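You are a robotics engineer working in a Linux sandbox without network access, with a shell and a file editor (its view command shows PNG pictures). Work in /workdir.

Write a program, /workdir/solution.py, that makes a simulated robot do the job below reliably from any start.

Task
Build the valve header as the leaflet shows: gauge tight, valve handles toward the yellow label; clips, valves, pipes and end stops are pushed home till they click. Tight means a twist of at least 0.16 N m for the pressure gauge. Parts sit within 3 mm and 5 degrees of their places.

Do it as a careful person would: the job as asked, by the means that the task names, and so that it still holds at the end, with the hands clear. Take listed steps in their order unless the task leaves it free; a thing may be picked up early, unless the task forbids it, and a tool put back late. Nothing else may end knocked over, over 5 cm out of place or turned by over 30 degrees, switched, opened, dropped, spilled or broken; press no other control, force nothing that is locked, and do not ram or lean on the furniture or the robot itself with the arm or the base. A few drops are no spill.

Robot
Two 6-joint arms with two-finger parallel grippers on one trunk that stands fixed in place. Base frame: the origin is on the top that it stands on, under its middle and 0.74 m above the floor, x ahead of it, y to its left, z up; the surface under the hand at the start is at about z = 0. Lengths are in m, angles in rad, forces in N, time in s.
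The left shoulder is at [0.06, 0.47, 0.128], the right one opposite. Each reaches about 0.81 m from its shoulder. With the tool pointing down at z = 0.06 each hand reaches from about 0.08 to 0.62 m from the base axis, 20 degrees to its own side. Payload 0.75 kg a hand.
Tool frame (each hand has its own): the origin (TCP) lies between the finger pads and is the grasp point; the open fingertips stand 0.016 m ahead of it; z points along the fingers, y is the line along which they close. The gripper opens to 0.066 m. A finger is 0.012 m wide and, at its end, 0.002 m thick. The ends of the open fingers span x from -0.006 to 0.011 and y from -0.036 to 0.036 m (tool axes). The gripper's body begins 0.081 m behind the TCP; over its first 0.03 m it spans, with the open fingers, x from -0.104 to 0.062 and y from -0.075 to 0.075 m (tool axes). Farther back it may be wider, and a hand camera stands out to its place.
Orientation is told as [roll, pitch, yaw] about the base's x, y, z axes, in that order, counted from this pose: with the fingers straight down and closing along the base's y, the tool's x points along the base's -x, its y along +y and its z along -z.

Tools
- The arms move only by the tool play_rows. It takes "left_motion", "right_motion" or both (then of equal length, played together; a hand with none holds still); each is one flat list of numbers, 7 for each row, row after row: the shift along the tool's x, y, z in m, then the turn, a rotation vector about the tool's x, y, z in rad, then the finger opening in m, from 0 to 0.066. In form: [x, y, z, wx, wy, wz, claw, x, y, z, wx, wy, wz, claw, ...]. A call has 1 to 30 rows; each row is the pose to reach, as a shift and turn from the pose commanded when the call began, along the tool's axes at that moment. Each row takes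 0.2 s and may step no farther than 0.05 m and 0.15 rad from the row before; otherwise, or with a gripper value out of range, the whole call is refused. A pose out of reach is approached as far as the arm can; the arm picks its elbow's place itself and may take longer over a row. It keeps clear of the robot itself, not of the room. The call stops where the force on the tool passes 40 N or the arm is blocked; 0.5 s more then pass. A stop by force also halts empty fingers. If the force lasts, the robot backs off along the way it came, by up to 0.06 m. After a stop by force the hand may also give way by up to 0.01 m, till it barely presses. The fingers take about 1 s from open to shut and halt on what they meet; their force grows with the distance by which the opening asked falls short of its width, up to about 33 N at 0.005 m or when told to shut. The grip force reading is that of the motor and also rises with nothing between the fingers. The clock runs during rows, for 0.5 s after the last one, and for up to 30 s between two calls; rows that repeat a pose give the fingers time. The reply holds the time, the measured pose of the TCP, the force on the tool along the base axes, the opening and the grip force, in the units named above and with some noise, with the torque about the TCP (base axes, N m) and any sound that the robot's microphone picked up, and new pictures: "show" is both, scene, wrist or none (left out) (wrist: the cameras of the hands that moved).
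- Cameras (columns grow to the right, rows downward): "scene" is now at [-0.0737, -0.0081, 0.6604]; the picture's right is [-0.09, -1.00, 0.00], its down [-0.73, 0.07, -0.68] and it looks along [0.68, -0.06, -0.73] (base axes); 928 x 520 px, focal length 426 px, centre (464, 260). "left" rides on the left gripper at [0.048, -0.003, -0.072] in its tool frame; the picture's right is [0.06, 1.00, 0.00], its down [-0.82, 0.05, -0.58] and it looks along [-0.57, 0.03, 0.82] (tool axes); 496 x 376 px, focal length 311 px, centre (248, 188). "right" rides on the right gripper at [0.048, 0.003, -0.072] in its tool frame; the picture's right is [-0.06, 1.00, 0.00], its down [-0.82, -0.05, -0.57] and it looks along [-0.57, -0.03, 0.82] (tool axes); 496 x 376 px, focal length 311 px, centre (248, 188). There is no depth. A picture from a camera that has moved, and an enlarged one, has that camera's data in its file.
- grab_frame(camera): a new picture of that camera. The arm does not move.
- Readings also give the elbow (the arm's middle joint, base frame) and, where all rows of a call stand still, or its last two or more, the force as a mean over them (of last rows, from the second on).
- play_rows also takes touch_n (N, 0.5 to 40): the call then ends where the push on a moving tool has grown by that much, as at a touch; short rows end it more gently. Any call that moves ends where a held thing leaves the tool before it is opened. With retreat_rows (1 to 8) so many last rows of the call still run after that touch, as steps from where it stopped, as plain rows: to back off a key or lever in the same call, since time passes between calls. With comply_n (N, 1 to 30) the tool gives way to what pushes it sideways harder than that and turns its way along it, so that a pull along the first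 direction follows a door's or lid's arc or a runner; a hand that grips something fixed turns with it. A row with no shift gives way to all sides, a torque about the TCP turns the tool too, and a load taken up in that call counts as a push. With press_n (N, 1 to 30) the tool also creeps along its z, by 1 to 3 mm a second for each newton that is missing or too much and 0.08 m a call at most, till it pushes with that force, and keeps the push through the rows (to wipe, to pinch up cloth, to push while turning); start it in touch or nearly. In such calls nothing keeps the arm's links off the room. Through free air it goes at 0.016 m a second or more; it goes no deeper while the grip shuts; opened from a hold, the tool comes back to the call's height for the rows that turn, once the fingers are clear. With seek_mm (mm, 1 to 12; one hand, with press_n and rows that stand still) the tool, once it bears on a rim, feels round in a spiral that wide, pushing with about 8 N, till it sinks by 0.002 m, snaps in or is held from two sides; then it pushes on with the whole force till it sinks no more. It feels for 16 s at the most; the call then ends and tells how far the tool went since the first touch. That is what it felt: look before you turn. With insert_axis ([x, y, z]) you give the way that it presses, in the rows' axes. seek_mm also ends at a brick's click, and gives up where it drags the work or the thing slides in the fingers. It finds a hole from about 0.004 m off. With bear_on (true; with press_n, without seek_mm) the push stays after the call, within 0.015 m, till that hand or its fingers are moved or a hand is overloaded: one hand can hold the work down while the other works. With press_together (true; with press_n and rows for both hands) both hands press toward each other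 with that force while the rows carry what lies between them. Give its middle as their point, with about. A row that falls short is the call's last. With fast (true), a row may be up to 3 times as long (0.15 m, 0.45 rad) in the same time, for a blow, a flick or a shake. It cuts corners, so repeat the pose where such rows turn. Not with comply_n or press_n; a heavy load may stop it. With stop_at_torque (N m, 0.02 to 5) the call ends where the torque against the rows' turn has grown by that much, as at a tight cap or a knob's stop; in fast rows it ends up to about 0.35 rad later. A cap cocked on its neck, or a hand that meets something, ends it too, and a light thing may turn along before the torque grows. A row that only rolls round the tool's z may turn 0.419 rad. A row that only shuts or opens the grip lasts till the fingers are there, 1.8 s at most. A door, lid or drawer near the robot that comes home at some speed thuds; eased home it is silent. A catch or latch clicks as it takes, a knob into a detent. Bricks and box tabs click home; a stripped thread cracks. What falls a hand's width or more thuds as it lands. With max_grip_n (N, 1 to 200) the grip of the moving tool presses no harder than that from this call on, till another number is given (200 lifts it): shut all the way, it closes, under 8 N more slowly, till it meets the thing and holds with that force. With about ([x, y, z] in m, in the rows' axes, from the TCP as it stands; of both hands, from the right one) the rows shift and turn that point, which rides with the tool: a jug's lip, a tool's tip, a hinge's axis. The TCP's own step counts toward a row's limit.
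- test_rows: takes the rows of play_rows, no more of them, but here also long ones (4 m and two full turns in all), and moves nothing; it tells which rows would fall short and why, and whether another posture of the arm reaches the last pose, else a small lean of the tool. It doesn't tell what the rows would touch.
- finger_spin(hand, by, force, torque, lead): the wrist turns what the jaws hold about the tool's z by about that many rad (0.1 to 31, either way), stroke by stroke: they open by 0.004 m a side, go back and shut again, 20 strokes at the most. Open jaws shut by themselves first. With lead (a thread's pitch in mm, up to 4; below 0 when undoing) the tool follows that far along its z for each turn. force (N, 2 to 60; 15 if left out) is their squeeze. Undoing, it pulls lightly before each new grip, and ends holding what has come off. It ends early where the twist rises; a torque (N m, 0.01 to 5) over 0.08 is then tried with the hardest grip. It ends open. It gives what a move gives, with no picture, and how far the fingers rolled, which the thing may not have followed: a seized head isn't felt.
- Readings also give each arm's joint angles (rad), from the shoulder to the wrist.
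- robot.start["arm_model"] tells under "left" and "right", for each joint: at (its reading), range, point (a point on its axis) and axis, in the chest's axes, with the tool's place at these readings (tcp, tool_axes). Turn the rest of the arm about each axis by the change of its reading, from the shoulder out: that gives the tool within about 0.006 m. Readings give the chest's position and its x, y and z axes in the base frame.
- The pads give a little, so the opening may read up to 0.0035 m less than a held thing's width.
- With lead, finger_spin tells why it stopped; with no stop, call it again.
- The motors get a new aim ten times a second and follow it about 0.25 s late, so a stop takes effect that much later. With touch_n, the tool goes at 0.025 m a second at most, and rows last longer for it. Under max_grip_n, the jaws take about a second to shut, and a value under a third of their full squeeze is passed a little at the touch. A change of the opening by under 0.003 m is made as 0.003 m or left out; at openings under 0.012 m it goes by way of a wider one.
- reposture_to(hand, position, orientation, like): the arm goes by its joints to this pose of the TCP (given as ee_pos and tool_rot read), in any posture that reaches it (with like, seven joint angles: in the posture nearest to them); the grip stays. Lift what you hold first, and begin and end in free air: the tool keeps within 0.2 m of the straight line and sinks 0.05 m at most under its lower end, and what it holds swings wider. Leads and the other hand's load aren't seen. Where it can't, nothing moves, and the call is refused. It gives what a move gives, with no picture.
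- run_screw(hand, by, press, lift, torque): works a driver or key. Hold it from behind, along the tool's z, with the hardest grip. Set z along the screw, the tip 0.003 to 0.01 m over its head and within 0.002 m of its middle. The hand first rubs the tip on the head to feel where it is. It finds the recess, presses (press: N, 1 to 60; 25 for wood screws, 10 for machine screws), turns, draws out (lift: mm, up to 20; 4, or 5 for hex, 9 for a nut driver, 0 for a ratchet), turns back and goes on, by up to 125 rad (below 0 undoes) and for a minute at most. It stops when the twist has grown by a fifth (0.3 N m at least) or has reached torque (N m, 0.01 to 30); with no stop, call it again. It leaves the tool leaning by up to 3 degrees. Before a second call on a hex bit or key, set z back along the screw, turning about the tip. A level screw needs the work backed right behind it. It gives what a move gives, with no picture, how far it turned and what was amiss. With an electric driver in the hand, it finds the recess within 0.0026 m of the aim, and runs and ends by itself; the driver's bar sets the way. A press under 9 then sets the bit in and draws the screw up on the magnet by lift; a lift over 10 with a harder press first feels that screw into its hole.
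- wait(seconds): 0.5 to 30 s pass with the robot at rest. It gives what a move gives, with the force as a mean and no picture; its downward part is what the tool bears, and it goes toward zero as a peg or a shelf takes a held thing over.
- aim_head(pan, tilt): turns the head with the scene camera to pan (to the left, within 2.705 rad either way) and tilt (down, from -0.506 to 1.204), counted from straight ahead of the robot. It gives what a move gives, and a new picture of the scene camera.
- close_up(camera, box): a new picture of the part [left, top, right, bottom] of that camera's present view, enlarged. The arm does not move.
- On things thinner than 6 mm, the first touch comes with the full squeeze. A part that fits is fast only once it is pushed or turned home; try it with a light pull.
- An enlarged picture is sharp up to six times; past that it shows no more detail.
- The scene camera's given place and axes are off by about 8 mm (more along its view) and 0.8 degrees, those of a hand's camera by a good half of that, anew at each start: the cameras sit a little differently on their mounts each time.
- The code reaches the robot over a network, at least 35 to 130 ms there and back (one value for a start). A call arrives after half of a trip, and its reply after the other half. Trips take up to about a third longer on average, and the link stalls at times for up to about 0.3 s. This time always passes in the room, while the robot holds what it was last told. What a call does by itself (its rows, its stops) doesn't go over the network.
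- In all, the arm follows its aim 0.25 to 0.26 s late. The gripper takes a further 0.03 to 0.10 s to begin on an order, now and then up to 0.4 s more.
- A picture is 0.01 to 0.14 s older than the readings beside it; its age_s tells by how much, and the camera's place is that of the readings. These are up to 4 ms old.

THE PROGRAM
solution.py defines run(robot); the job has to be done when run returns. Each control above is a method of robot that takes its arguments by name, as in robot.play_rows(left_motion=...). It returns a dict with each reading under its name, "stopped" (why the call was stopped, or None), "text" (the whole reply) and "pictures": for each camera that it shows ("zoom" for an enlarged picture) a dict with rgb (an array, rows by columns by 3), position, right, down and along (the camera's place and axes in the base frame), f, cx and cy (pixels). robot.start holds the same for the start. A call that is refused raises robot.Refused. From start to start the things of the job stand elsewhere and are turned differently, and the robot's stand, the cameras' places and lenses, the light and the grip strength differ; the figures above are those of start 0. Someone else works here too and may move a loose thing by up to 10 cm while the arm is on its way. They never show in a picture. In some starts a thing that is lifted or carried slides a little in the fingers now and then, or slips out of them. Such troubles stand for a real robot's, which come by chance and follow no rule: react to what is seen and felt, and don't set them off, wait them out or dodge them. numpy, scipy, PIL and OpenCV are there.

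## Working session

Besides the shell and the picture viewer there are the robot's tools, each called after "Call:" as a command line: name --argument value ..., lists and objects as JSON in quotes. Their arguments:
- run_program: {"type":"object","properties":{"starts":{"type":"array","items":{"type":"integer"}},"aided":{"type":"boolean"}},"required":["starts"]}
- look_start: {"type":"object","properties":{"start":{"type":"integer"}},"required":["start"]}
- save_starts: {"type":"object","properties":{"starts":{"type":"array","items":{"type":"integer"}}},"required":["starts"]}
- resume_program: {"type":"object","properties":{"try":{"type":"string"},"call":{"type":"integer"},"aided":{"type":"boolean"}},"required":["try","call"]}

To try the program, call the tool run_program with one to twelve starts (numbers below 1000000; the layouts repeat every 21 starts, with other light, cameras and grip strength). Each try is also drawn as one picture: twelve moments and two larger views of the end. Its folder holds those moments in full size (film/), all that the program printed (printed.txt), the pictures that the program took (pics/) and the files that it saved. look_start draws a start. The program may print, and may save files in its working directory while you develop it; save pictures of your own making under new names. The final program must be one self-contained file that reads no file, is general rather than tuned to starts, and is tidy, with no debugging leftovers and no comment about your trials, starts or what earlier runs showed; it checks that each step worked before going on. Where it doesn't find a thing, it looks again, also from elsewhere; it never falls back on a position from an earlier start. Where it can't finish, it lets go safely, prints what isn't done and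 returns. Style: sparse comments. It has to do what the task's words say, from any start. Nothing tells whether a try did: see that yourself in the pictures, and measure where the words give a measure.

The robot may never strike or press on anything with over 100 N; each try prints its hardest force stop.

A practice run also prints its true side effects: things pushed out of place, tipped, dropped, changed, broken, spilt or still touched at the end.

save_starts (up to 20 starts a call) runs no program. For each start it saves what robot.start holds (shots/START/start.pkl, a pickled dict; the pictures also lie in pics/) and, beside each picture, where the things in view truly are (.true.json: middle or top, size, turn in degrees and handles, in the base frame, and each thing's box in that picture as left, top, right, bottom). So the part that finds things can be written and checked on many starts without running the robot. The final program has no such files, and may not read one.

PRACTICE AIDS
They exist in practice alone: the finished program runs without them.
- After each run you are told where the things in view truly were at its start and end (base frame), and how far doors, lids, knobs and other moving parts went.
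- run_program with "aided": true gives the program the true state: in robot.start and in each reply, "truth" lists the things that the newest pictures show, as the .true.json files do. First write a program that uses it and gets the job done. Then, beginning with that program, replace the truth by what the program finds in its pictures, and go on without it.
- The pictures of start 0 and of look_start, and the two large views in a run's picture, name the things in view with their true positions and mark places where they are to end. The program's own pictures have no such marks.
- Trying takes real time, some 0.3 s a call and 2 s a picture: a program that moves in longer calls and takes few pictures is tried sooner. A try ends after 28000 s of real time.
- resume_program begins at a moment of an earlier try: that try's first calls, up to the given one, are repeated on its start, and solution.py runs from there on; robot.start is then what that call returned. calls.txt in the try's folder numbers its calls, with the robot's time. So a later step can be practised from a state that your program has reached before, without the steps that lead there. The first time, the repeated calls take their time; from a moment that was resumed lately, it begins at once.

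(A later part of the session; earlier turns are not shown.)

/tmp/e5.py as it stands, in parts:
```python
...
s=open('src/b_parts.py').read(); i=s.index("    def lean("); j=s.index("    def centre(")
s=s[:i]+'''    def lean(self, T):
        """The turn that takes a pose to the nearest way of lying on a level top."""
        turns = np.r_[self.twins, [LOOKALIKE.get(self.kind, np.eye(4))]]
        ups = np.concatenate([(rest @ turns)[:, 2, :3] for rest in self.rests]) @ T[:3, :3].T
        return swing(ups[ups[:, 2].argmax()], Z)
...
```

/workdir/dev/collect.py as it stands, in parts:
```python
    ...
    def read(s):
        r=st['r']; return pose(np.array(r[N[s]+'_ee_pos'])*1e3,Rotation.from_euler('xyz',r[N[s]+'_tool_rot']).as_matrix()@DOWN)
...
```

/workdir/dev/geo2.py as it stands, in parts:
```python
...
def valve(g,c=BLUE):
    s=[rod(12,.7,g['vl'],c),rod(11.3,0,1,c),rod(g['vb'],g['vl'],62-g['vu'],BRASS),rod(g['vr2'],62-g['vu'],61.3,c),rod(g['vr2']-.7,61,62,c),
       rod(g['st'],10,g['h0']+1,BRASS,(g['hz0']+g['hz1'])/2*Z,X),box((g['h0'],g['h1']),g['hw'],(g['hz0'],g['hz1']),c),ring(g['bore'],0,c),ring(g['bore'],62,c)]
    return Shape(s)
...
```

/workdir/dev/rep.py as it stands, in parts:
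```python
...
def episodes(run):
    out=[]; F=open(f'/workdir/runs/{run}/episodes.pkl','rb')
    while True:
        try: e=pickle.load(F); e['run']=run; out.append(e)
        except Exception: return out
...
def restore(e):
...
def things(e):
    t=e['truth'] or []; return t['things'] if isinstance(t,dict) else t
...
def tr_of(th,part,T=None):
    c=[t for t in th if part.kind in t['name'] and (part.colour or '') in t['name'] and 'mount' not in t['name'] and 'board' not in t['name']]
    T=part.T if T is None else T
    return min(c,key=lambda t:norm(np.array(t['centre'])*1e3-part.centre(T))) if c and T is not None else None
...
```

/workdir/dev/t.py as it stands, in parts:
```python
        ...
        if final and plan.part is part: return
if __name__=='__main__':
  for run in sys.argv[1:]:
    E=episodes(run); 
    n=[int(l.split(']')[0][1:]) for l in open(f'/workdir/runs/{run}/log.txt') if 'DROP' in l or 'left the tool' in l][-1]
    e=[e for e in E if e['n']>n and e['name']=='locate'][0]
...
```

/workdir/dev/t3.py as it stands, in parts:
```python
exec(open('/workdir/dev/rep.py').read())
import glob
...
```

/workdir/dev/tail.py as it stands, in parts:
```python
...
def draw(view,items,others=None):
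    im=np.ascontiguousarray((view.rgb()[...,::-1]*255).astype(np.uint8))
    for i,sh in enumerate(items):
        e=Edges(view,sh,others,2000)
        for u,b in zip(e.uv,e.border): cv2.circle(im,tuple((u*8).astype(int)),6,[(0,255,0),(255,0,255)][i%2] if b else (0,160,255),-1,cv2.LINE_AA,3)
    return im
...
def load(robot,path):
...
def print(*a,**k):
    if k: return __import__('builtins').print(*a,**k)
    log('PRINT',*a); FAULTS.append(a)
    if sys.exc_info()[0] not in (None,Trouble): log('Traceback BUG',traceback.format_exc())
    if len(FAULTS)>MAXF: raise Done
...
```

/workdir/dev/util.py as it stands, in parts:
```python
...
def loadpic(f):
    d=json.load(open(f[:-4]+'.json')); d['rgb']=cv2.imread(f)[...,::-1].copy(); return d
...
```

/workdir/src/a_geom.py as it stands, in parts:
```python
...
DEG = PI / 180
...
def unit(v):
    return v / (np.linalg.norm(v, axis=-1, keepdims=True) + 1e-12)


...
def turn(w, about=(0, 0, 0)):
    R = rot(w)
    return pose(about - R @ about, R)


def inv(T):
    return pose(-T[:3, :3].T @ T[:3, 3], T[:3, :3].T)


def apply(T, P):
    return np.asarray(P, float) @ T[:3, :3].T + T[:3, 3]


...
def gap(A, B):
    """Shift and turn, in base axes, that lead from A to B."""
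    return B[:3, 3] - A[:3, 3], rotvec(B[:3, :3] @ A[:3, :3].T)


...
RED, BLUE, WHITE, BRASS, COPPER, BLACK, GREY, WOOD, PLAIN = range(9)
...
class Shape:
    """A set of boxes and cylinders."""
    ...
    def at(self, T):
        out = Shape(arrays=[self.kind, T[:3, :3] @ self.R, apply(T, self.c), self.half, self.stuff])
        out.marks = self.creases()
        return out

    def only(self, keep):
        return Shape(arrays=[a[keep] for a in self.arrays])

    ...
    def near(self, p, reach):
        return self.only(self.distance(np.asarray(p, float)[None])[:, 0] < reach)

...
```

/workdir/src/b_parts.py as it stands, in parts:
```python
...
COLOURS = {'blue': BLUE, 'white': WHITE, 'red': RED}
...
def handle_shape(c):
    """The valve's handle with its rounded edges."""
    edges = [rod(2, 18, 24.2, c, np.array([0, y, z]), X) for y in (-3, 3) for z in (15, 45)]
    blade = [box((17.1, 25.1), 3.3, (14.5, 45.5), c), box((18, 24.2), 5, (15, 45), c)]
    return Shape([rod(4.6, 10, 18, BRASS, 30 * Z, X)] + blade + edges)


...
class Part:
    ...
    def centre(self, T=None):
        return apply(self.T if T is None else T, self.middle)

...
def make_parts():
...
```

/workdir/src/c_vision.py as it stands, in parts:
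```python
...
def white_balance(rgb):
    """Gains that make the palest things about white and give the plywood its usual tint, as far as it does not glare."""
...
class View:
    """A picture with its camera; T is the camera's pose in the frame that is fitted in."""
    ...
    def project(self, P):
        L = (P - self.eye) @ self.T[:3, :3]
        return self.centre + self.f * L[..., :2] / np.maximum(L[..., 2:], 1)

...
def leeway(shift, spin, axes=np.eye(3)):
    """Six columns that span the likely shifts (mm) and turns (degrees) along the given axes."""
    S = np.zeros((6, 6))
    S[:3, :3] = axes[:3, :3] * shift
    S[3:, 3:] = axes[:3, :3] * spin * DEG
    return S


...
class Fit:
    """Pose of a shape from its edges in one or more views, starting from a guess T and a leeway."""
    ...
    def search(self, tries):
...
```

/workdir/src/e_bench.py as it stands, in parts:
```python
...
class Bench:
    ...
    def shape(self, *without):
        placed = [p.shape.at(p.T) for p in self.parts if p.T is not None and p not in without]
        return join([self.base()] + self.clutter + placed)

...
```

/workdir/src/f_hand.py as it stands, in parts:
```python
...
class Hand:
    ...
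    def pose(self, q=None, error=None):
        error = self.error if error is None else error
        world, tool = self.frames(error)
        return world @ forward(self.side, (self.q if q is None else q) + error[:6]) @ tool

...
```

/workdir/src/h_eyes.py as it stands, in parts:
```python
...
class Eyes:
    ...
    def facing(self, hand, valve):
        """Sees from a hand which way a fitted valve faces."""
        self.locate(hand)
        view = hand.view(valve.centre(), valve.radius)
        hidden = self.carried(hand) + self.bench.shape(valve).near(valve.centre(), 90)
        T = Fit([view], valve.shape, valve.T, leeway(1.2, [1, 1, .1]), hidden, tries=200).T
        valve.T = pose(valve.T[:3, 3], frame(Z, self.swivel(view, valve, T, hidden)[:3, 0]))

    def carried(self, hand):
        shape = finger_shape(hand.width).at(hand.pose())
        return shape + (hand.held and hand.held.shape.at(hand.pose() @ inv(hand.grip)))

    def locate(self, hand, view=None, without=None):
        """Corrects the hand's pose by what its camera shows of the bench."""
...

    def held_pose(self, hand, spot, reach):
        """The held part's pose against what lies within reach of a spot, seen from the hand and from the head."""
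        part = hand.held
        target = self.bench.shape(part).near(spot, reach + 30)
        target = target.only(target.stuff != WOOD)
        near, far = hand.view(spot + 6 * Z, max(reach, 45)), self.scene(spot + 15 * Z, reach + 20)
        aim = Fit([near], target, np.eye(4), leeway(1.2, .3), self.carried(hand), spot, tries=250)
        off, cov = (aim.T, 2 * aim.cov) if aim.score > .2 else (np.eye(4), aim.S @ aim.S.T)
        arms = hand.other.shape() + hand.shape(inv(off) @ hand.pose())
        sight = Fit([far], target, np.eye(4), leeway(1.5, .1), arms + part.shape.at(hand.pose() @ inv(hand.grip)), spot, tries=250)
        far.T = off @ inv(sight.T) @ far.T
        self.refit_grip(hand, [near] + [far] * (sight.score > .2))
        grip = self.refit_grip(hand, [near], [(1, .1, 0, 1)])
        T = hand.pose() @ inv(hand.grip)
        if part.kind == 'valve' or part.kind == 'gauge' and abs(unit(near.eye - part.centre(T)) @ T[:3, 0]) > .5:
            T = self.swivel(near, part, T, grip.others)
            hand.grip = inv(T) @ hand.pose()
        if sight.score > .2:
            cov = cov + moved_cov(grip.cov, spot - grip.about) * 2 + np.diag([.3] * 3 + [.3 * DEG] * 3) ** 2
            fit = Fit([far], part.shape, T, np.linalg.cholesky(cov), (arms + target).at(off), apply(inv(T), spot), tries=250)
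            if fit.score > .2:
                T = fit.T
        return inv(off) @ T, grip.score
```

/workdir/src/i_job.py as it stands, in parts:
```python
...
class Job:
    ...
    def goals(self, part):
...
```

```bash
cd /workdir; cat dev/util.py | head -30; cat src/e_bench.py | sed -n 1,110p; P=runs/077_start525/pics; for n in 439 442 445 448; do cat $P/${n}_zoom.json; echo; done
```

```text
import sys,glob,json,pickle,time
sys.path.insert(0,'/workdir/dev')
for f in sorted(glob.glob('/workdir/src/*.py')): exec(compile(open(f).read(),f,'exec'))
from mont import mont
np.set_printoptions(precision=2,suppress=True,linewidth=170)
def loadpic(f):
    d=json.load(open(f[:-4]+'.json')); d['rgb']=cv2.imread(f)[...,::-1].copy(); return d
def draw(view,items,others=None,k=1,gamma=1):
    im=cv2.resize(np.ascontiguousarray((255*(view.raw[...,::-1]/255.)**gamma).astype(np.uint8)),None,fx=k,fy=k,interpolation=cv2.INTER_CUBIC)
    for i,sh in enumerate(items):
        e=Edges(view,sh,others,2000)
        for u,b in zip(e.uv,e.border): cv2.circle(im,tuple(((u+.5)*k*8-4).astype(int)),7,[(0,255,0),(255,0,255),(255,255,0)][i%3] if b else (0,160,255),-1,cv2.LINE_AA,3)
    return im
NAME={-1:'left',1:'right'}
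def readT(r,s): return pose(np.array(r[NAME[s]+'_ee_pos'])*1e3,Rotation.from_euler('xyz',r[NAME[s]+'_tool_rot']).as_matrix()@DOWN)
def readq(r,s): return np.delete(np.array(r[NAME[s]+'_joint angles']),2)
def truth(s): return {(t['name'],i):t for i,t in enumerate(json.load(open(f'/workdir/shots/{s}/pics/000_scene.true.json'))['things'])}


# ---------------------------------------------------------------- the bench

TABLE = np.array([[200., -570], [695, 570]])
TABLE_TINT = np.array([.915, 1, .975])
FOUND, SURE = .48, .65


class Bench:
    """Where everything is, as last seen."""

    def __init__(self):
        self.board = self.mount = None
        self.table, self.clutter = TABLE, []
        self.parts = make_parts()

    def __getitem__(self, name):
        return next(p for p in self.parts if p.name == name)

    def base(self):
        return None if self.board is None else BOARD.at(self.board) + MOUNT.at(self.mount)

    def shape(self, *without):
        placed = [p.shape.at(p.T) for p in self.parts if p.T is not None and p not in without]
        return join([self.base()] + self.clutter + placed)

    def ground(self, P):
        if self.board is None:
            return BOARD_TOP + 0 * P[..., 0]
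        x, y, _ = apply(inv(self.board), P).T
        on_board = (BOARD_X[0] < x) & (x < BOARD_X[1]) & (np.abs(y) < BOARD_Y)
        return np.where((np.abs(x) < 55) & (np.abs(y) < 170), MOUNT_TOP, BOARD_TOP * on_board)

    def within(self, P, slack):
        return ((P[..., :2] > self.table[0] - slack) & (P[..., :2] < self.table[1] + slack)).all(-1)

    def on_table(self, p, slack=0):
        return self.within(p, slack) and (self.ground(p) > 0 or all(leaflet.gaps(p) > 25 - slack for leaflet in self.clutter[:1]))

    def straddles(self, part, T):
        return np.ptp(self.ground(apply(T, part.skin))) > 0

    def tipped(self, part, T):
        """How a part at T comes to rest, hanging over an edge if need be."""
        for _ in range(3):
            c, P = part.centre(T), apply(T, part.skin)
            lift = np.c_[np.ones(len(P)), np.cross(P - c, Z)[:, :2]]
            z, *w = linprog([1, 0, 0], -lift, P[:, 2] - self.ground(P), bounds=[(None, None), (-.2, .2), (-.2, .2)]).x
            T = shifted(turn([*w, 0], c) @ T, z * Z)
        return T

    def settled(self, part, T, ray):
        """The pose T, slid along the line of sight till the part lies on what is under it."""
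        under = self.base().only(self.base().kind == BOX).near(part.centre(T), part.radius + 40)
        step = ray / abs(ray[2])
        P = apply(T, part.skin)
        for s in np.arange(P[:, 2].min() + 1, -30, -.5):
            if under.distance(P + s * step).min(initial=9) > (-3.5 if s > P[:, 2].min() else -1.3):
                break
        return shifted(T, (s - 1) * step)


class Search:
    """Looks for a part in one view, by the colours that the known things leave unexplained."""

    def __init__(self, view, bench, part, hidden=None, near=None):
        self.view, self.bench, self.part, self.near = view, bench, part, near
        self.known = join([bench.shape(part), hidden])
        self.cell = max(1.4, part.radius / 22)
        far = view.depth(view.on_level(view.size / 2, 20)) if near is None else max(view.depth(near), 60)
        self.scale = max(1., self.cell * view.f / far)
        size = tuple(np.round(view.size / self.scale).astype(int))
        cells = (np.dstack(np.meshgrid(*map(np.arange, size))) + .5) * self.scale
        P = view.on_level(cells, 25)
        table = (view.rays(cells)[..., 2] < 0) & bench.within(P, 60) | (near is not None)
        self.maps = {s: cv2.resize(view.map(s), size, interpolation=cv2.INTER_AREA) * table for s in part.stuffs}
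        self.free = np.ones(size[::-1], np.float32)
        if self.known is not None:
            k = self.known
            top = k.hulls()[..., 2].max(1)
            flat = (k.stuff == WOOD) | ((top < BOARD_TOP + 18) & (k.half.max(1) > 60) & (k.half.max(1) < 200))
            self.free -= view.paint(k.only(~flat), self.scale)
            for s in self.maps:
                same = ((k.stuff == s) | ((s == GREY) & (k.stuff == BLACK))) & ~(flat & (part.kind == 'header'))
                self.maps[s] *= self.free * (1 - cv2.dilate(view.paint(k.only(same), self.scale), np.ones((3, 3))))
        self.any = np.max(list(self.maps.values()), 0)

    def seeds(self):
        view, near, blur = self.view, self.near, self.part.radius / self.cell / 2.5
        # the header may hide its spigots
        maps = [cv2.GaussianBlur(m, (0, 0), blur) for m in self.maps.values()]
        heat = np.prod(maps, 0) ** (1 / len(maps)) + .1 * maps[0] * (self.part.kind == 'header')
        if len(self.maps) == 1:
            heat = heat - cv2.GaussianBlur(self.any, (0, 0), 2.5 * blur)
        rows, columns = np.nonzero((heat == cv2.dilate(heat, np.ones((int(3 * blur) | 1,) * 2))) & (heat > .02))
        out = []
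        for i in np.argsort(-heat[rows, columns]):
            uv = (np.array([columns[i], rows[i]]) + .5) * self.scale - .5
            p = view.on_level(uv, 25)
            close = near is None or norm((p - near)[:2]) < self.part.radius + 15
            if close and view.rays(uv)[2] < 0 and self.bench.on_table(p, self.part.radius / 4):
                out.append(uv)
        return out[:4]

    def match(self, T, reach):
        """How well the colours agree with the part at T, at the best shift within reach cells."""
        view, shape = self.view, self.part.shape.at(T)
        uv = (view.project(shape.hulls().reshape(-1, 3)) + .5) / self.scale - .5
        lo = np.maximum(np.floor(uv.min(0)) - 3, -reach).astype(int)
{"position": [0.4057, -0.0646, 0.136], "right": [-0.9503, 0.3111, 0.0138], "down": [-0.0136, -0.0855, 0.9962], "along": [0.3111, 0.9465, 0.0855], "f": 409.2, "cx": 226.3, "cy": 240.6, "age_s": 0.114}
{"position": [0.4084, -0.0641, 0.129], "right": [-0.9511, 0.3086, 0.0108], "down": [-0.0171, -0.0875, 0.996], "along": [0.3083, 0.9472, 0.0884], "f": 364.9, "cx": 220.4, "cy": 220.4, "age_s": 0.135}
{"position": [0.4181, -0.0681, 0.125], "right": [-0.9841, 0.1761, 0.0217], "down": [0.0003, -0.1205, 0.9927], "along": [0.1775, 0.9769, 0.1185], "f": 373.8, "cx": 229.4, "cy": 225.8, "age_s": 0.13}
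{"position": [0.4338, -0.0669, 0.126], "right": [-1.0, 0.0014, 0.0084], "down": [0.0081, -0.1242, 0.9923], "along": [0.0024, 0.9923, 0.1241], "f": 371.1, "cx": 230.1, "cy": 224.2, "age_s": 0.117}
```

```bash
cd /workdir; cat > dev/sw.py <<'E'
exec(open('/workdir/dev/rep.py').read())
import re
rows=[]
for d in sorted(glob.glob('/workdir/runs/0[67]*/episodes.pkl')):
    run=d.split('/')[-2]
    try: L=open(f'/workdir/runs/{run}/log.txt').read().splitlines()
    except Exception: continue
    got=[]
    for i,l in enumerate(L[:-1]):
        if 'swivel' in l and 'valve' in l and ' held ' in L[i+1] and 'true[' in L[i+1]:
            n=int(l[1:l.index(']')]); sw=float(re.findall(r'\[([^\]]*)\]',l)[-1].split()[-1]); yaw=float(re.search(r'yaw (\S+)',L[i+1])[1]); t=float(L[i+1].split()[-2])
            got.append((n,l.split()[2],sw,yaw,t))
    if not got: continue
    E={e['n']:e for e in episodes(run) if e['name']=='held_pose'}
    for n,c,sw,yaw,t in got:
        if n not in E: continue
        S,a,k=pickle.loads(E[n]['head']); h=S['hands'][a[0][1]=='right']; eye=(h['grip']@h['lens'])[:3,3]; s=unit(eye-[21,0,30])
        err=(yaw-(t-90)+180)%360-180
        rows.append((abs(s[1]),c,sw,err,err-sw,h['width'],run,n))
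rows.sort()
for lo,hi in((0,.5),(.5,.7),(.7,.8),(.8,.9),(.9,.95),(.95,1.01)):
  for wide in (0,1):
    r=[x for x in rows if lo<=x[0]<hi and (x[5]>29)==wide]
    if r: print(lo,hi,'wide' if wide else 'body',len(r),'with %.1f max %.1f'%(np.mean([abs(x[3]) for x in r]),max(abs(x[3]) for x in r)),'without %.1f max %.1f'%(np.mean([abs(x[4]) for x in r]),max(abs(x[4]) for x in r)),'max sw %.1f'%max(abs(x[2]) for x in r))
for x in rows:
    if abs(x[2])>4: print(['%.2f'%v if isinstance(v,float) else v for v in x])
E
time python3 dev/sw.py
```

```text
real	0m0.424s
user	0m0.550s
sys	0m0.024s
```

```bash
cd /workdir; cat > dev/face0.py <<'E'
exec(open('/workdir/dev/rep.py').read())
out=[]
def keep(job,hand,valve,tag,true):
    job.eyes.locate(hand)
    view=hand.view(valve.centre(),valve.radius)
    hidden=job.eyes.carried(hand)+job.bench.shape(valve).near(valve.centre(),90)
    pic_=dict(rgb=view.raw,f=view.f,cx=view.centre[0]+.5,cy=view.centre[1]+.5,position=view.told[:3,3]/1e3,along=view.told[:3,2],right=view.told[:3,0])
    out.append(dict(tag=tag,pic=pic_,gain=view.gain,vT=view.T,hidden=hidden.arrays,name=valve.name,T=valve.T,true=true))
# the failed try
P='/workdir/runs/077_start525/pics/'
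class Pl:
    start=pickle.load(open('/workdir/shots/0/start.pkl','rb'))
    def grab_frame(s,camera): return {'pictures':{camera:loadpic(P+'463_left.png')}}
    def close_up(s,**k): return {'pictures':{'zoom':loadpic(P+'464_zoom.png')}}
job=Job(Pl()); b=job.bench; b.board=b.mount=pose([425,50,14]); h=job.hands[0]
b['header'].T=pose([424,52,57.5]); 
for n in ('gauge','blue valve','white valve'): b[n].T=job.goals(b[n])[0]
for n,T in zip(('first clip','second clip'),job.goals(b['first clip'])): b[n].T=T
h.gain=white_balance(np.concatenate([loadpic(P+f'0{n}_left.png')['rgb'] for n in (25,27,30)])); h.wide=View(loadpic(P+'463_left.png'),h.gain)
job.eyes.locate(h); keep(job,h,b['white valve'],'525',24.)
for d in sorted(glob.glob('/workdir/runs/07[1-5]*/episodes.pkl')):
    run=d.split('/')[-2]
    for e in episodes(run):
        if e['name']=='facing':
            job,(hand,valve),k=restore(e); t=tr_of(things(e),valve)
            keep(job,hand,valve,f"{run[4:]}:{e['n']}",t and t['yaw']-90)
pickle.dump(out,open('/workdir/dev/face.pkl','wb')); print(len(out))
E
time python3 dev/face0.py
```

```text
27
real	0m10.571s
user	0m9.555s
sys	0m1.254s
```

```bash
cd /workdir; for d in runs/*/; do n=$(grep -c "NOTE facing.*true" $d/log.txt 2>/dev/null); [ "${n:-0}" -gt 0 ] && echo -n "$d $n $(ls $d | grep -c episodes); "; done; echo; grep -A1 "swivel.*valve" $(grep -l "NOTE facing.*true" runs/*/log.txt | tail -1) | head -20; ls runs/*/episodes.pkl | head -3; df -h /workdir | tail -1
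```

```text
runs/044_start62/ 2 1; runs/045_start62/ 4 1; runs/047_start63/ 3 1; runs/047_start66/ 4 1; runs/047_start83/ 3 1; runs/047_start96/ 5 1; runs/047_start98/ 3 1; runs/047_start99/ 3 1; runs/053_start1060/ 3 1; runs/053_start65/ 3 1; runs/053_start69/ 4 1; runs/053_start70/ 3 1; runs/053_start71/ 3 1; runs/053_start72/ 3 1; runs/053_start88/ 4 1; runs/057_start100/ 5 1; runs/057_start101/ 3 1; runs/057_start104/ 3 1; runs/057_start1041/ 3 1; runs/057_start1057/ 3 1; runs/057_start1059/ 3 1; runs/057_start106/ 4 1; runs/065_start105/ 3 1; runs/065_start1057/ 3 1; runs/065_start1059/ 3 1; runs/065_start106/ 3 1; runs/065_start110/ 3 1; runs/065_start123/ 3 1; runs/065_start124/ 3 1; runs/065_start129/ 3 1; runs/067_start221/ 3 1; runs/067_start224/ 3 1; runs/067_start225/ 3 1; runs/067_start226/ 4 1; runs/067_start227/ 3 1; runs/067_start230/ 3 1; runs/067_start242/ 3 1; runs/068_start1061/ 4 1; runs/068_start221/ 3 1; runs/068_start300/ 4 1; runs/068_start301/ 3 1; runs/068_start303/ 3 1; runs/068_start304/ 3 1; runs/068_start306/ 3 1; 
runs/036_start0/episodes.pkl
runs/037_start44/episodes.pkl
runs/037_start45/episodes.pkl
/dev/vda        252G   19G   63G  23% /
```

```bash
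cd /workdir; grep -B3 -A2 " held .*" runs/068_start304/log.txt | grep -v slide | sed -n 40,62p; sed -i "s#runs/07\[1-5\]\*#runs/0[67]*#; s/            job,(hand,valve),k=restore(e); t=tr_of(things(e),valve)/            job,(hand,valve),k=restore(e); t=tr_of(things(e),valve); valve.T=job.goals(valve)[0]/" dev/face0.py; time python3 dev/face0.py
```

```text
[424]     tap [0. 0.] -> [ 0.3  3.  14.7] F [1.1 1.5 1.3]
[425]     tap [-0.1 -0.5] -> [ 4.4  0.9 16.9] F [ 0.2 -1.2  1.3]
--
[473]   grip 0.35 w36.1 [ 0.  -0.6 -0.2][ 0.6 -0.   0.2] true[432. -32. 134.] 92.0 2
[474]   locate right 0.33 n276 [ 0.4 -1.7  0.2][-0.2 -0.2 -0.3]
[477]   held 0.41 off [ 0.8 -3.4 -0.1] tilt [1.3 1. ] yaw 0.0 dgrip [-1.  -1.3 -0.7][ 1.5 -1.3  0. ] true[434. -30. 127.] 92.0 1
[480]   held 0.40 off [ 1.  -1.4 -0.5] tilt [0.1 0. ] yaw -0.5 dgrip [-0.  0. -0.][ 0.1 -0.  -0.3] true[433. -29. 127.] 91.0 1
[483]   held 0.41 off [ 0.5 -1.  -1.7] tilt [ 0.1 -0.2] yaw -0.7 dgrip [ 0.  -0.1  0. ][0.1 0.  0. ] true[433. -28. 126.] 91.0 1
[484]     tap [0. 0.] -> [-0.8  1.2 12.9] F [5.1 4.8 0.8]
[484] NOTE feel red valve True 1
--
[510]   grip 0.44 w14.4 [ 0.1  0.1 -0.2][-0.1  0.  -0.1] true[424. -27. 199.] 120.0 1
[511]   locate left 0.35 n184 [ 0.8 -0.3  0.1][-0.1 -0.1 -0. ]
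[514]   held 0.45 off [-0.4 -0.2 -2.8] tilt [ 0.4 -0.2] yaw -1.1 dgrip [ 0.1  0.1 -0.2][-0.1  0.  -0.1] true[424. -27. 182.] 120.0 0
[515]     tap [0. 0.] -> [-0.9  1.6 13.8] F [-5.2  6.2 -3.3]
[515] NOTE feel red pipe True 1
--
[539]   grip 0.45 w14.4 [-0.   0.1  0.1][-0.1 -0.  -0.1] true[425.  31. 190.] 150.0 0
[540]   locate left 0.39 n309 [ 0.6 -0.2  0.4][-0.  -0.1  0.2]
[543]   held 0.39 off [-0.2 -0.1  3.6] tilt [-0.   0.2] yaw -0.4 dgrip [-0.   0.   0.1][-0.  0.  0.] true[426.  29. 188.] 150.0 1
[546]   held 0.38 off [-4.3  1.2 -3.3] tilt [ 0.5 -0.2] yaw -0.8 dgrip [0.9 0.  0.4][-0.   0.7  0. ] true[422.  31. 182.] 150.0 0
[549]   held 0.40 off [0.1 0.5 0.7] tilt [-0.2 -0. ] yaw -0.7 dgrip [-0.1  0.   0. ][-0. -0. -0.] true[426.  30. 186.] 150.0 1
[550]     tap [0. 0.] -> [-0.1 -0.5 11.3] F [-0.6 -0.2 -2.8]
96
real	0m36.247s
user	0m31.991s
sys	0m4.229s
```

```bash
cd /workdir; cat > dev/sw.py <<'E'
exec(open('/workdir/dev/rep.py').read())
import re
rows=[]
for d in sorted(glob.glob('/workdir/runs/0[4567]*/episodes.pkl')):
    run=d.split('/')[-2]
    try: L=open(f'/workdir/runs/{run}/log.txt').read().splitlines()
    except Exception: continue
    H={int(l[1:l.index(']')]):l for l in L if '  held ' in l and 'true[' in l}
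    if not H or run<'053': continue
    for e in episodes(run):
        if e['name']!='held_pose': continue
        S,a,k=pickle.loads(e['head']); h=S['hands'][a[0][1]=='right']; n=e['n']
        if 'valve' not in h['held'] or n not in H: continue
        l=H[n]; w=np.array(re.findall(r'\[([^\]]*)\]',l.split('dgrip')[1])[1].split(),float); sw=w@inv(h['grip'])[:3,2]
        yaw=float(re.search(r'yaw (\S+)',l)[1]); t=float(l.split()[-2])
        eye=(h['grip']@h['lens'])[:3,3]; s=unit(eye-[21,0,30]); err=(yaw-(t-90)+180)%360-180
        rows.append((abs(s[1]),h['held'],sw,err,err-sw,h['width'],run,n))
rows.sort()
for lo,hi in((0,.5),(.5,.7),(.7,.8),(.8,.9),(.9,.95),(.95,1.01)):
  for wide in (0,1):
    r=[x for x in rows if lo<=x[0]<hi and (x[5]>29)==wide]
    if r: print(lo,hi,'wide' if wide else 'body',len(r),'with %.1f max %.1f'%(np.mean([abs(x[3]) for x in r]),max(abs(x[3]) for x in r)),'without %.1f max %.1f'%(np.mean([abs(x[4]) for x in r]),max(abs(x[4]) for x in r)),'max sw %.1f'%max(abs(x[2]) for x in r))
for x in rows:
    if abs(x[2])>3.5: print(['%.2f'%v if isinstance(v,float) else v for v in x])
E
time python3 dev/sw.py
```

```text
0 0.5 body 6 with 1.1 max 3.0 without 2.6 max 11.7 max sw 12.6
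0 0.5 wide 254 with 0.9 max 4.1 without 1.2 max 7.8 max sw 6.4
0.5 0.7 wide 1 with 1.8 max 1.8 without 1.2 max 1.2 max sw 3.0
0.8 0.9 wide 6 with 2.8 max 6.4 without 1.7 max 4.0 max sw 3.0
0.9 0.95 wide 7 with 6.5 max 9.3 without 5.8 max 9.2 max sw 5.6
0.95 1.01 wide 2 with 9.9 max 10.7 without 9.8 max 10.5 max sw 0.2
['0.00', 'white valve', '-12.59', '-0.90', '11.69', '21.30', '068_start221', 436]
['0.03', 'white valve', '5.33', '0.40', '-4.93', '35.80', '057_start100', 385]
['0.03', 'red valve', '3.65', '3.00', '-0.65', '22.60', '053_start69', 417]
['0.05', 'red valve', '-3.65', '-0.40', '3.25', '36.30', '053_start1060', 561]
['0.07', 'red valve', '6.40', '-1.40', '-7.80', '35.70', '067_start226', 454]
['0.12', 'blue valve', '3.68', '1.20', '-2.48', '36.40', '068_start1061', 379]
['0.15', 'blue valve', '-3.62', '-1.60', '2.02', '36.20', '065_start1059', 338]
['0.16', 'blue valve', '-3.58', '-1.60', '1.98', '36.30', '065_start124', 332]
['0.16', 'blue valve', '-4.22', '-1.50', '2.72', '36.10', '065_start123', 351]
['0.17', 'blue valve', '-3.54', '-1.00', '2.54', '36.30', '065_start105', 336]
['0.19', 'blue valve', '-4.28', '-1.10', '3.18', '36.30', '067_start225', 306]
['0.22', 'white valve', '3.64', '2.70', '-0.94', '36.10', '067_start227', 369]
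['0.23', 'white valve', '-4.15', '-0.10', '4.05', '36.00', '057_start101', 375]
['0.23', 'blue valve', '4.31', '3.20', '-1.11', '36.60', '067_start226', 328]
['0.24', 'white valve', '6.09', '4.10', '-1.99', '36.00', '057_start101', 372]
['0.25', 'white valve', '4.10', '3.30', '-0.80', '36.40', '057_start106', 677]
['0.29', 'blue valve', '-3.54', '-1.70', '1.84', '36.30', '065_start1057', 297]
['0.29', 'blue valve', '-3.90', '-1.40', '2.50', '36.90', '057_start1057', 303]
['0.40', 'red valve', '3.80', '2.80', '-1.00', '36.40', '065_start129', 429]
['0.91', 'blue valve', '5.58', '8.80', '3.22', '36.10', '053_start88', 332]
real	0m1.128s
user	0m1.039s
sys	0m0.076s
```

```bash
cd /workdir; cat > dev/face1.py <<'E'
exec(open('/workdir/dev/rep.py').read())
C=pickle.load(open('/workdir/dev/face.pkl','rb')); parts={p.name:p for p in make_parts()}
def case(c):
    v=View(c['pic'],c['gain']); v.T=c['vT']; return v,parts[c['name']],c['T'],Shape(arrays=c['hidden'])
if __name__=='__main__':
  ims=[]
  for c in [c for c in C if 'white' in c['name']]:
    v,p,T,hid=case(c); T=Fit([v],p.shape,T,leeway(1.2,[1,1,.1]),hid,tries=200).T
    im=draw(v,[handle_shape(WHITE).at(T@turn((c['true'] or 0)*DEG*Z))],hid+p.shape.only(p.shape.c[:,0]<5).at(T)); 
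    u=v.project(apply(T,[12,0,50])).astype(int); im=np.pad(im,((130,130),(130,130),(0,0)))[u[1]:u[1]+260,u[0]:u[0]+260]; cv2.putText(im,c['tag'],(3,14),0,.5,(0,0,255),1); ims.append(im)
  ims=ims[:24]
  cv2.imwrite('/tmp/a.png',np.vstack([np.hstack(ims[i:i+6]) for i in range(0,24,6)]))
E
time python3 dev/face1.py
```

```text
real	0m1.948s
user	0m1.899s
sys	0m0.272s
```

View /tmp/a.png

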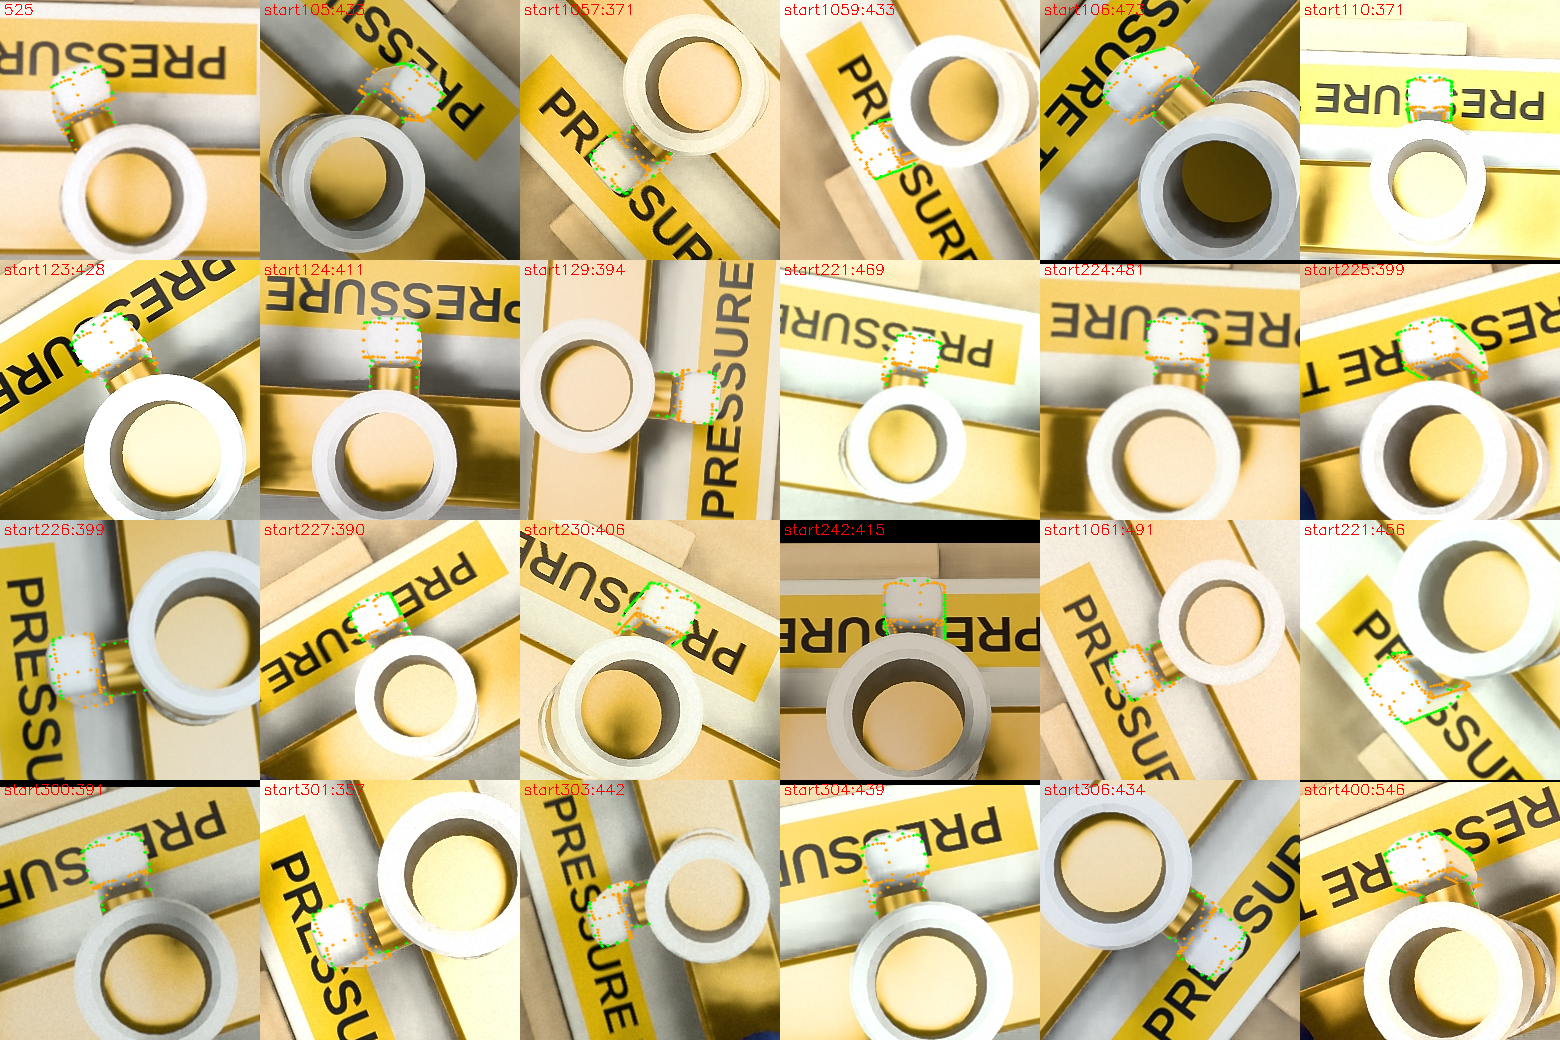

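```bash
cd /workdir; cat > dev/face2.py <<'E'
__name__='x'
exec(open('/workdir/dev/face1.py').read())
res=[]
for c in C[int(sys.argv[1])::2]:
    v,p,T,hid=case(c); t0=time.time()
    b=Fit([v],p.shape,T,leeway(1.2,[1,1,.1]),hid,tries=200); T=b.T
    shape=handle_shape(COLOURS[p.colour]); others=hid+p.shape.only(p.shape.c[:,0]<5).at(T); S=leeway(.2,.1+1.9*Z,T)
    fits=[Fit([v],shape,T@turn(a*DEG*Z),S,others,31*Z,False) for a in range(-90,91,3)]
    a=np.array([gap(T,f.T)[1][2]/DEG for f in fits]); s=np.array([f.score for f in fits]); ex=np.array([f.explained for f in fits])
    i=s.argmax(); far=np.abs(a-a[i])>8; j=np.where(far,s,-1).argmax(); k=ex.argmax(); l=np.where(np.abs(a-a[k])>8,ex,-9).argmax()
    print(f"{c['tag']:15s}{p.colour:6s} true {c['true']} body {b.score:.2f} best {a[i]:6.1f} {s[i]:.2f} next {a[j]:6.1f} {s[j]:.2f} | ex {a[k]:6.1f} {ex[k]:.1f} next {a[l]:6.1f} {ex[l]:.1f} {time.time()-t0:.1f}s",flush=True)
E
(python3 dev/face2.py 0 > /tmp/f0 & python3 dev/face2.py 1 > /tmp/f1; wait); cat /tmp/f0 /tmp/f1 | sort -k2,2 -s
```

```text
525            white  true 24.0 body 0.22 best   23.4 0.12 next  -82.0 0.05 | ex   23.4 0.3 next  -80.6 -0.4 0.4s
start106:416   blue   true -1.0 body 0.47 best   -0.3 0.19 next  -15.1 0.10 | ex   -0.3 0.7 next  -15.1 -0.1 0.4s
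start123:371   blue   true 1.0 body 0.50 best    0.1 0.22 next   77.0 0.06 | ex    0.1 1.4 next   80.0 -0.3 0.4s
start129:339   blue   true 0.0 body 0.40 best   -0.4 0.15 next  -12.8 0.07 | ex   -0.4 0.8 next  -89.8 -0.4 0.4s
start224:420   blue   true 0.0 body 0.45 best   -1.4 0.13 next   12.4 0.10 | ex   -1.4 0.8 next   12.4 -0.2 0.4s
start226:345   blue   true 0.0 body 0.44 best    0.8 0.11 next  -74.2 0.07 | ex    0.5 0.8 next  -80.5 -0.3 0.4s
start227:333   blue   true 1.0 body 0.44 best    0.5 0.17 next   89.9 0.07 | ex    0.5 1.6 next  -18.6 0.1 0.4s
start242:341   blue   true -2.0 body 0.44 best   -0.8 0.15 next  -21.7 0.08 | ex   -0.8 1.0 next   -9.7 -0.1 0.4s
start300:332   blue   true 1.0 body 0.46 best   -0.2 0.17 next  -88.6 0.08 | ex   -0.5 0.9 next  -88.6 -0.1 0.4s
start301:304   blue   true -1.0 body 0.48 best    0.4 0.16 next   74.7 0.06 | ex   -0.3 1.9 next   20.8 -0.4 0.4s
start304:379   blue   true 1.0 body 0.49 best    0.9 0.17 next   72.8 0.05 | ex    0.9 0.9 next   72.8 -0.3 0.4s
start400:433   blue   true None body 0.47 best   -0.8 0.16 next  -89.3 0.07 | ex   -2.9 0.5 next  -89.3 -0.2 0.4s
start407:389   blue   true None body 0.44 best    2.3 0.14 next  -11.9 0.08 | ex    2.3 1.4 next  -11.9 -0.2 0.4s
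start416:354   blue   true None body 0.45 best   -0.8 0.15 next    8.1 0.09 | ex   -0.8 0.9 next    8.1 0.1 0.4s
start105:357   blue   true 2.0 body 0.50 best    0.7 0.14 next   13.2 0.09 | ex    0.7 1.0 next  -17.9 -0.1 0.4s
start110:319   blue   true 0.0 body 0.56 best    0.7 0.16 next   -7.3 0.07 | ex    0.7 1.0 next  -67.7 -0.3 0.4s
start124:351   blue   true 1.0 body 0.41 best    0.0 0.16 next  -56.2 0.09 | ex    0.0 0.9 next  -44.5 0.3 0.4s
start221:396   blue   true -3.0 body 0.45 best   -0.5 0.17 next  -11.4 0.06 | ex   -0.5 1.1 next  -11.4 -0.3 0.4s
start225:325   blue   true 1.0 body 0.47 best    1.6 0.12 next  -80.7 0.07 | ex    1.6 0.8 next   11.5 -0.3 0.4s
start230:355   blue   true 0.0 body 0.50 best    0.7 0.20 next   81.8 0.08 | ex    0.7 1.6 next   81.8 -0.0 0.4s
start221:364   blue   true -2.0 body 0.48 best    0.3 0.15 next  -12.3 0.10 | ex    0.3 0.7 next  -12.3 0.0 0.4s
start303:366   blue   true 1.0 body 0.47 best   -1.2 0.19 next   67.0 0.08 | ex   -1.2 1.6 next   67.0 -0.2 0.4s
start306:377   blue   true 1.0 body 0.46 best   -0.4 0.20 next    8.6 0.05 | ex   -0.4 2.1 next  -19.2 -0.3 0.4s
start402:941   blue   true None body 0.35 best   -0.3 0.16 next  -91.6 0.05 | ex   -0.3 0.8 next   10.5 -0.5 0.4s
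start405:424   blue   true None body 0.45 best    0.3 0.12 next   17.2 0.07 | ex    0.3 0.9 next  -18.3 -0.1 0.4s
start409:409   blue   true None body 0.39 best    2.3 0.16 next  -74.4 0.08 | ex    2.3 1.3 next  -70.9 -0.3 0.4s
start411:340   blue   true None body 0.47 best   -1.0 0.18 next  -21.0 0.07 | ex   -1.0 1.5 next   19.1 -0.3 0.4s
start419:347   blue   true None body 0.49 best    2.5 0.19 next   68.9 0.06 | ex    2.5 1.3 next  -18.2 -0.2 0.3s
start106:526   red    true 0.0 body 0.44 best    0.3 0.19 next   38.2 0.06 | ex    0.3 1.1 next   38.2 -0.5 0.4s
start123:477   red    true 1.0 body 0.57 best    0.1 0.27 next  -89.7 0.05 | ex    0.1 1.2 next  -89.7 -0.3 0.4s
start129:445   red    true -1.0 body 0.46 best   -1.5 0.16 next   85.0 0.06 | ex   -0.7 1.1 next   85.0 -0.2 0.4s
start224:535   red    true 0.0 body 0.46 best   -0.9 0.22 next  -20.1 0.08 | ex   -0.9 1.5 next  -20.1 -0.1 0.4s
start226:475   red    true 6.0 body 0.40 best    6.6 0.16 next  -72.5 0.08 | ex    4.7 1.0 next  -72.5 -0.3 0.4s
start227:443   red    true -1.0 body 0.46 best   -2.1 0.16 next  -38.9 0.08 | ex   -0.8 1.0 next  -83.7 -0.3 0.4s
start242:492   red    true 1.0 body 0.43 best    0.2 0.15 next  -75.4 0.07 | ex    0.2 1.1 next    8.4 -0.1 0.4s
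start300:450   red    true -2.0 body 0.43 best   -3.9 0.15 next  -15.1 0.07 | ex   -3.9 1.0 next    9.4 -0.1 0.4s
start301:429   red    true -1.0 body 0.51 best   -1.5 0.14 next  -78.8 0.07 | ex   -1.5 1.2 next  -78.8 -0.2 0.4s
start304:496   red    true 0.0 body 0.44 best   -0.7 0.16 next  -19.4 0.07 | ex   -0.7 1.1 next  -18.9 -0.0 0.4s
start400:598   red    true None body 0.45 best   -0.9 0.29 next   76.9 0.14 | ex   -0.9 2.0 next   76.9 0.2 0.4s
start407:542   red    true None body 0.51 best    1.1 0.14 next   12.5 0.06 | ex    1.1 0.9 next   69.0 -0.3 0.4s
start409:568   red    true None body 0.45 best    0.8 0.16 next   74.6 0.04 | ex    0.8 0.7 next   74.6 -0.4 0.4s
start416:462   red    true None body 0.38 best   -2.2 0.16 next    6.2 0.06 | ex   -2.2 0.8 next  -69.5 -0.2 0.4s
start105:503   red    true 2.0 body 0.54 best    0.2 0.20 next  -11.7 0.07 | ex    0.9 1.5 next  -18.1 -0.1 0.4s
start110:429   red    true 1.0 body 0.46 best   -0.4 0.19 next   69.5 0.06 | ex   -0.4 1.6 next   69.5 -0.4 0.4s
start124:486   red    true 0.0 body 0.34 best    1.8 0.18 next  -86.6 0.08 | ex    1.8 1.1 next  -86.6 0.1 0.4s
start221:544   red    true 1.0 body 0.38 best   -0.2 0.13 next   81.7 0.05 | ex   -0.2 0.9 next   81.7 -0.3 0.4s
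start225:448   red    true -1.0 body 0.49 best   -0.4 0.18 next   80.4 0.07 | ex    0.3 1.3 next  -18.5 -0.2 0.4s
start226:488   red    true -1.0 body 0.42 best   -0.4 0.17 next   86.0 0.06 | ex   -0.4 1.0 next   86.0 -0.2 0.4s
start230:483   red    true -1.0 body 0.41 best   -0.1 0.16 next   91.4 0.06 | ex    0.9 0.3 next   91.4 -0.2 0.4s
start221:526   red    true 1.0 body 0.47 best   -0.8 0.17 next   84.1 0.05 | ex   -0.8 1.0 next  -19.3 -0.3 0.4s
start300:463   red    true 1.0 body 0.39 best    0.6 0.14 next   30.6 0.13 | ex    0.6 1.0 next   90.6 -0.1 0.4s
start303:497   red    true 1.0 body 0.53 best   -0.1 0.27 next  -75.9 0.08 | ex    0.4 1.8 next  -76.3 -0.2 0.4s
start306:487   red    true -2.0 body 0.53 best   -1.2 0.16 next  -21.3 0.09 | ex   -1.2 0.8 next  -21.3 0.0 0.4s
start405:553   red    true None body 0.43 best   -1.4 0.20 next  -19.9 0.08 | ex   -1.7 1.1 next  -19.9 0.1 0.4s
start411:502   red    true None body 0.43 best    2.1 0.14 next   56.4 0.06 | ex   -0.3 0.4 next   56.4 -0.3 0.4s
start419:482   red    true None body 0.45 best   -0.3 0.16 next  -19.4 0.09 | ex   -0.3 1.0 next  -19.9 0.1 0.4s
start105:433   white  true 2.0 body 0.35 best    1.2 0.19 next   30.0 0.09 | ex    1.2 0.9 next  -79.5 -0.3 0.4s
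start110:371   white  true 2.0 body 0.23 best    0.8 0.29 next  -18.2 0.10 | ex    0.8 1.3 next  -17.4 -0.0 0.4s
start124:411   white  true 2.0 body 0.37 best    1.9 0.15 next  -12.3 0.07 | ex    1.9 1.1 next  -20.3 -0.3 0.4s
start221:469   white  true -1.0 body 0.26 best   -0.0 0.12 next  -35.7 0.06 | ex   -1.1 0.2 next  -14.5 -0.3 0.4s
start225:399   white  true -1.0 body 0.35 best   -2.7 0.24 next   88.5 0.11 | ex   -1.7 1.4 next   88.5 0.3 0.4s
start230:406   white  true 0.0 body 0.24 best   -1.2 0.13 next   22.9 0.09 | ex   -1.2 0.3 next  -92.0 -0.1 0.4s
start221:456   white  true 1.0 body 0.27 best    0.4 0.14 next   28.7 0.09 | ex    0.4 0.3 next   28.7 -0.3 0.4s
start303:442   white  true 0.0 body 0.17 best    2.0 0.12 next  -40.0 0.08 | ex    2.0 0.3 next  -40.0 -0.3 0.4s
start306:434   white  true -1.0 body 0.26 best   -0.7 0.18 next  -83.3 0.05 | ex   -0.7 1.2 next  -83.3 -0.4 0.4s
start402:997   white  true None body 0.29 best    0.4 0.14 next  -27.6 0.10 | ex    0.6 0.5 next  -27.6 -0.0 0.4s
start405:477   white  true None body 0.22 best   -0.2 0.17 next  -20.9 0.09 | ex   -0.2 1.0 next   87.4 0.0 0.4s
start409:496   white  true None body 0.14 best    3.2 0.12 next  -88.8 0.07 | ex  -88.8 -0.1 next    1.1 -0.1 0.4s
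start411:445   white  true None body 0.36 best    0.6 0.25 next  -57.4 0.09 | ex    0.3 1.9 next   84.6 -0.3 0.4s
start419:404   white  true None body 0.25 best   -0.8 0.20 next   13.1 0.07 | ex   -0.8 1.2 next   13.1 -0.3 0.4s
start106:473   white  true 0.0 body 0.41 best    0.1 0.25 next  -27.7 0.16 | ex    0.1 2.0 next   77.7 -0.3 0.4s
start123:428   white  true 0.0 body 0.35 best   -0.3 0.19 next   54.9 0.06 | ex   -0.3 1.0 next   79.2 -0.4 0.4s
start129:394   white  true -1.0 body 0.23 best   -1.5 0.18 next  -27.3 0.08 | ex   -1.5 1.2 next  -21.0 -0.1 0.4s
start224:481   white  true 0.0 body 0.30 best   -0.3 0.17 next  -23.8 0.06 | ex   -0.3 0.7 next  -83.3 -0.4 0.4s
start226:399   white  true 2.0 body 0.27 best    1.0 0.14 next  -75.3 0.13 | ex    1.6 0.8 next  -75.3 -0.0 0.4s
start227:390   white  true -2.0 body 0.27 best   -2.5 0.30 next  -15.2 0.15 | ex   -2.5 1.4 next  -15.2 0.2 0.4s
start242:415   white  true -1.0 body 0.35 best   -0.8 0.26 next  -13.9 0.09 | ex   -0.8 1.1 next  -13.2 -0.4 0.4s
start300:391   white  true -1.0 body 0.22 best   -0.5 0.15 next   -8.9 0.06 | ex   -0.5 0.8 next  -84.6 -0.3 0.4s
start301:357   white  true 0.0 body 0.26 best    0.3 0.16 next  -76.3 0.07 | ex   -0.0 1.6 next    8.9 -0.5 0.4s
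start304:439   white  true 1.0 body 0.31 best    0.3 0.17 next  -29.1 0.06 | ex    0.3 1.0 next  -82.5 -0.4 0.4s
start400:546   white  true None body 0.33 best    1.3 0.18 next  -17.7 0.09 | ex    1.3 1.0 next   85.9 -0.1 0.4s
start407:482   white  true None body 0.34 best    0.1 0.19 next   26.5 0.11 | ex    0.1 0.9 next   12.4 -0.3 0.4s
start409:512   white  true None body 0.29 best   -0.9 0.11 next  -21.2 0.07 | ex   -1.8 0.4 next  -21.2 -0.3 0.4s
start416:409   white  true None body 0.36 best   -1.6 0.20 next  -26.1 0.09 | ex   -1.6 1.0 next  -25.7 -0.1 0.4s
start1057:317  blue   true -1.0 body 0.43 best   -1.8 0.19 next  -90.3 0.08 | ex   -1.8 0.7 next  -90.3 -0.0 0.4s
start1059:358  blue   true 1.0 body 0.38 best    1.1 0.26 next  -10.7 0.06 | ex    1.1 1.7 next  -10.7 -0.2 0.4s
start1061:412  blue   true -1.0 body 0.42 best   -0.2 0.12 next  -75.4 0.09 | ex   -0.2 0.9 next  -72.4 -0.3 0.4s
start1057:439  red    true 1.0 body 0.42 best   -0.9 0.15 next  -18.7 0.06 | ex    1.8 1.1 next  -18.7 -0.0 0.4s
start1061:589  red    true 1.0 body 0.41 best    0.3 0.16 next  -69.1 0.08 | ex    0.3 1.3 next  -18.0 -0.3 0.4s
start402:1065  red    true None body 0.45 best   -0.2 0.29 next   12.8 0.10 | ex   -0.2 1.5 next   12.8 -0.0 0.4s
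start1059:493  red    true -1.0 body 0.33 best   -0.0 0.16 next  -30.5 0.15 | ex   -1.6 1.4 next   91.2 0.4 0.4s
start1061:576  red    true -2.0 body 0.45 best   -2.8 0.15 next   75.1 0.08 | ex   -2.8 1.2 next    7.4 -0.1 0.4s
start402:1053  red    true None body 0.45 best   -1.1 0.13 next  -84.3 0.05 | ex   -1.1 0.7 next  -84.3 -0.4 0.4s
start1059:433  white  true -1.0 body 0.27 best   -1.0 0.25 next   22.2 0.08 | ex   -1.2 1.0 next   22.2 -0.3 0.4s
start1061:491  white  true 1.0 body 0.19 best    0.5 0.16 next   -9.3 0.05 | ex    0.5 0.7 next  -81.7 -0.3 0.4s
start1057:371  white  true 0.0 body 0.27 best   -0.0 0.17 next  -59.1 0.09 | ex   -0.0 1.0 next   85.9 -0.1 0.4s
```

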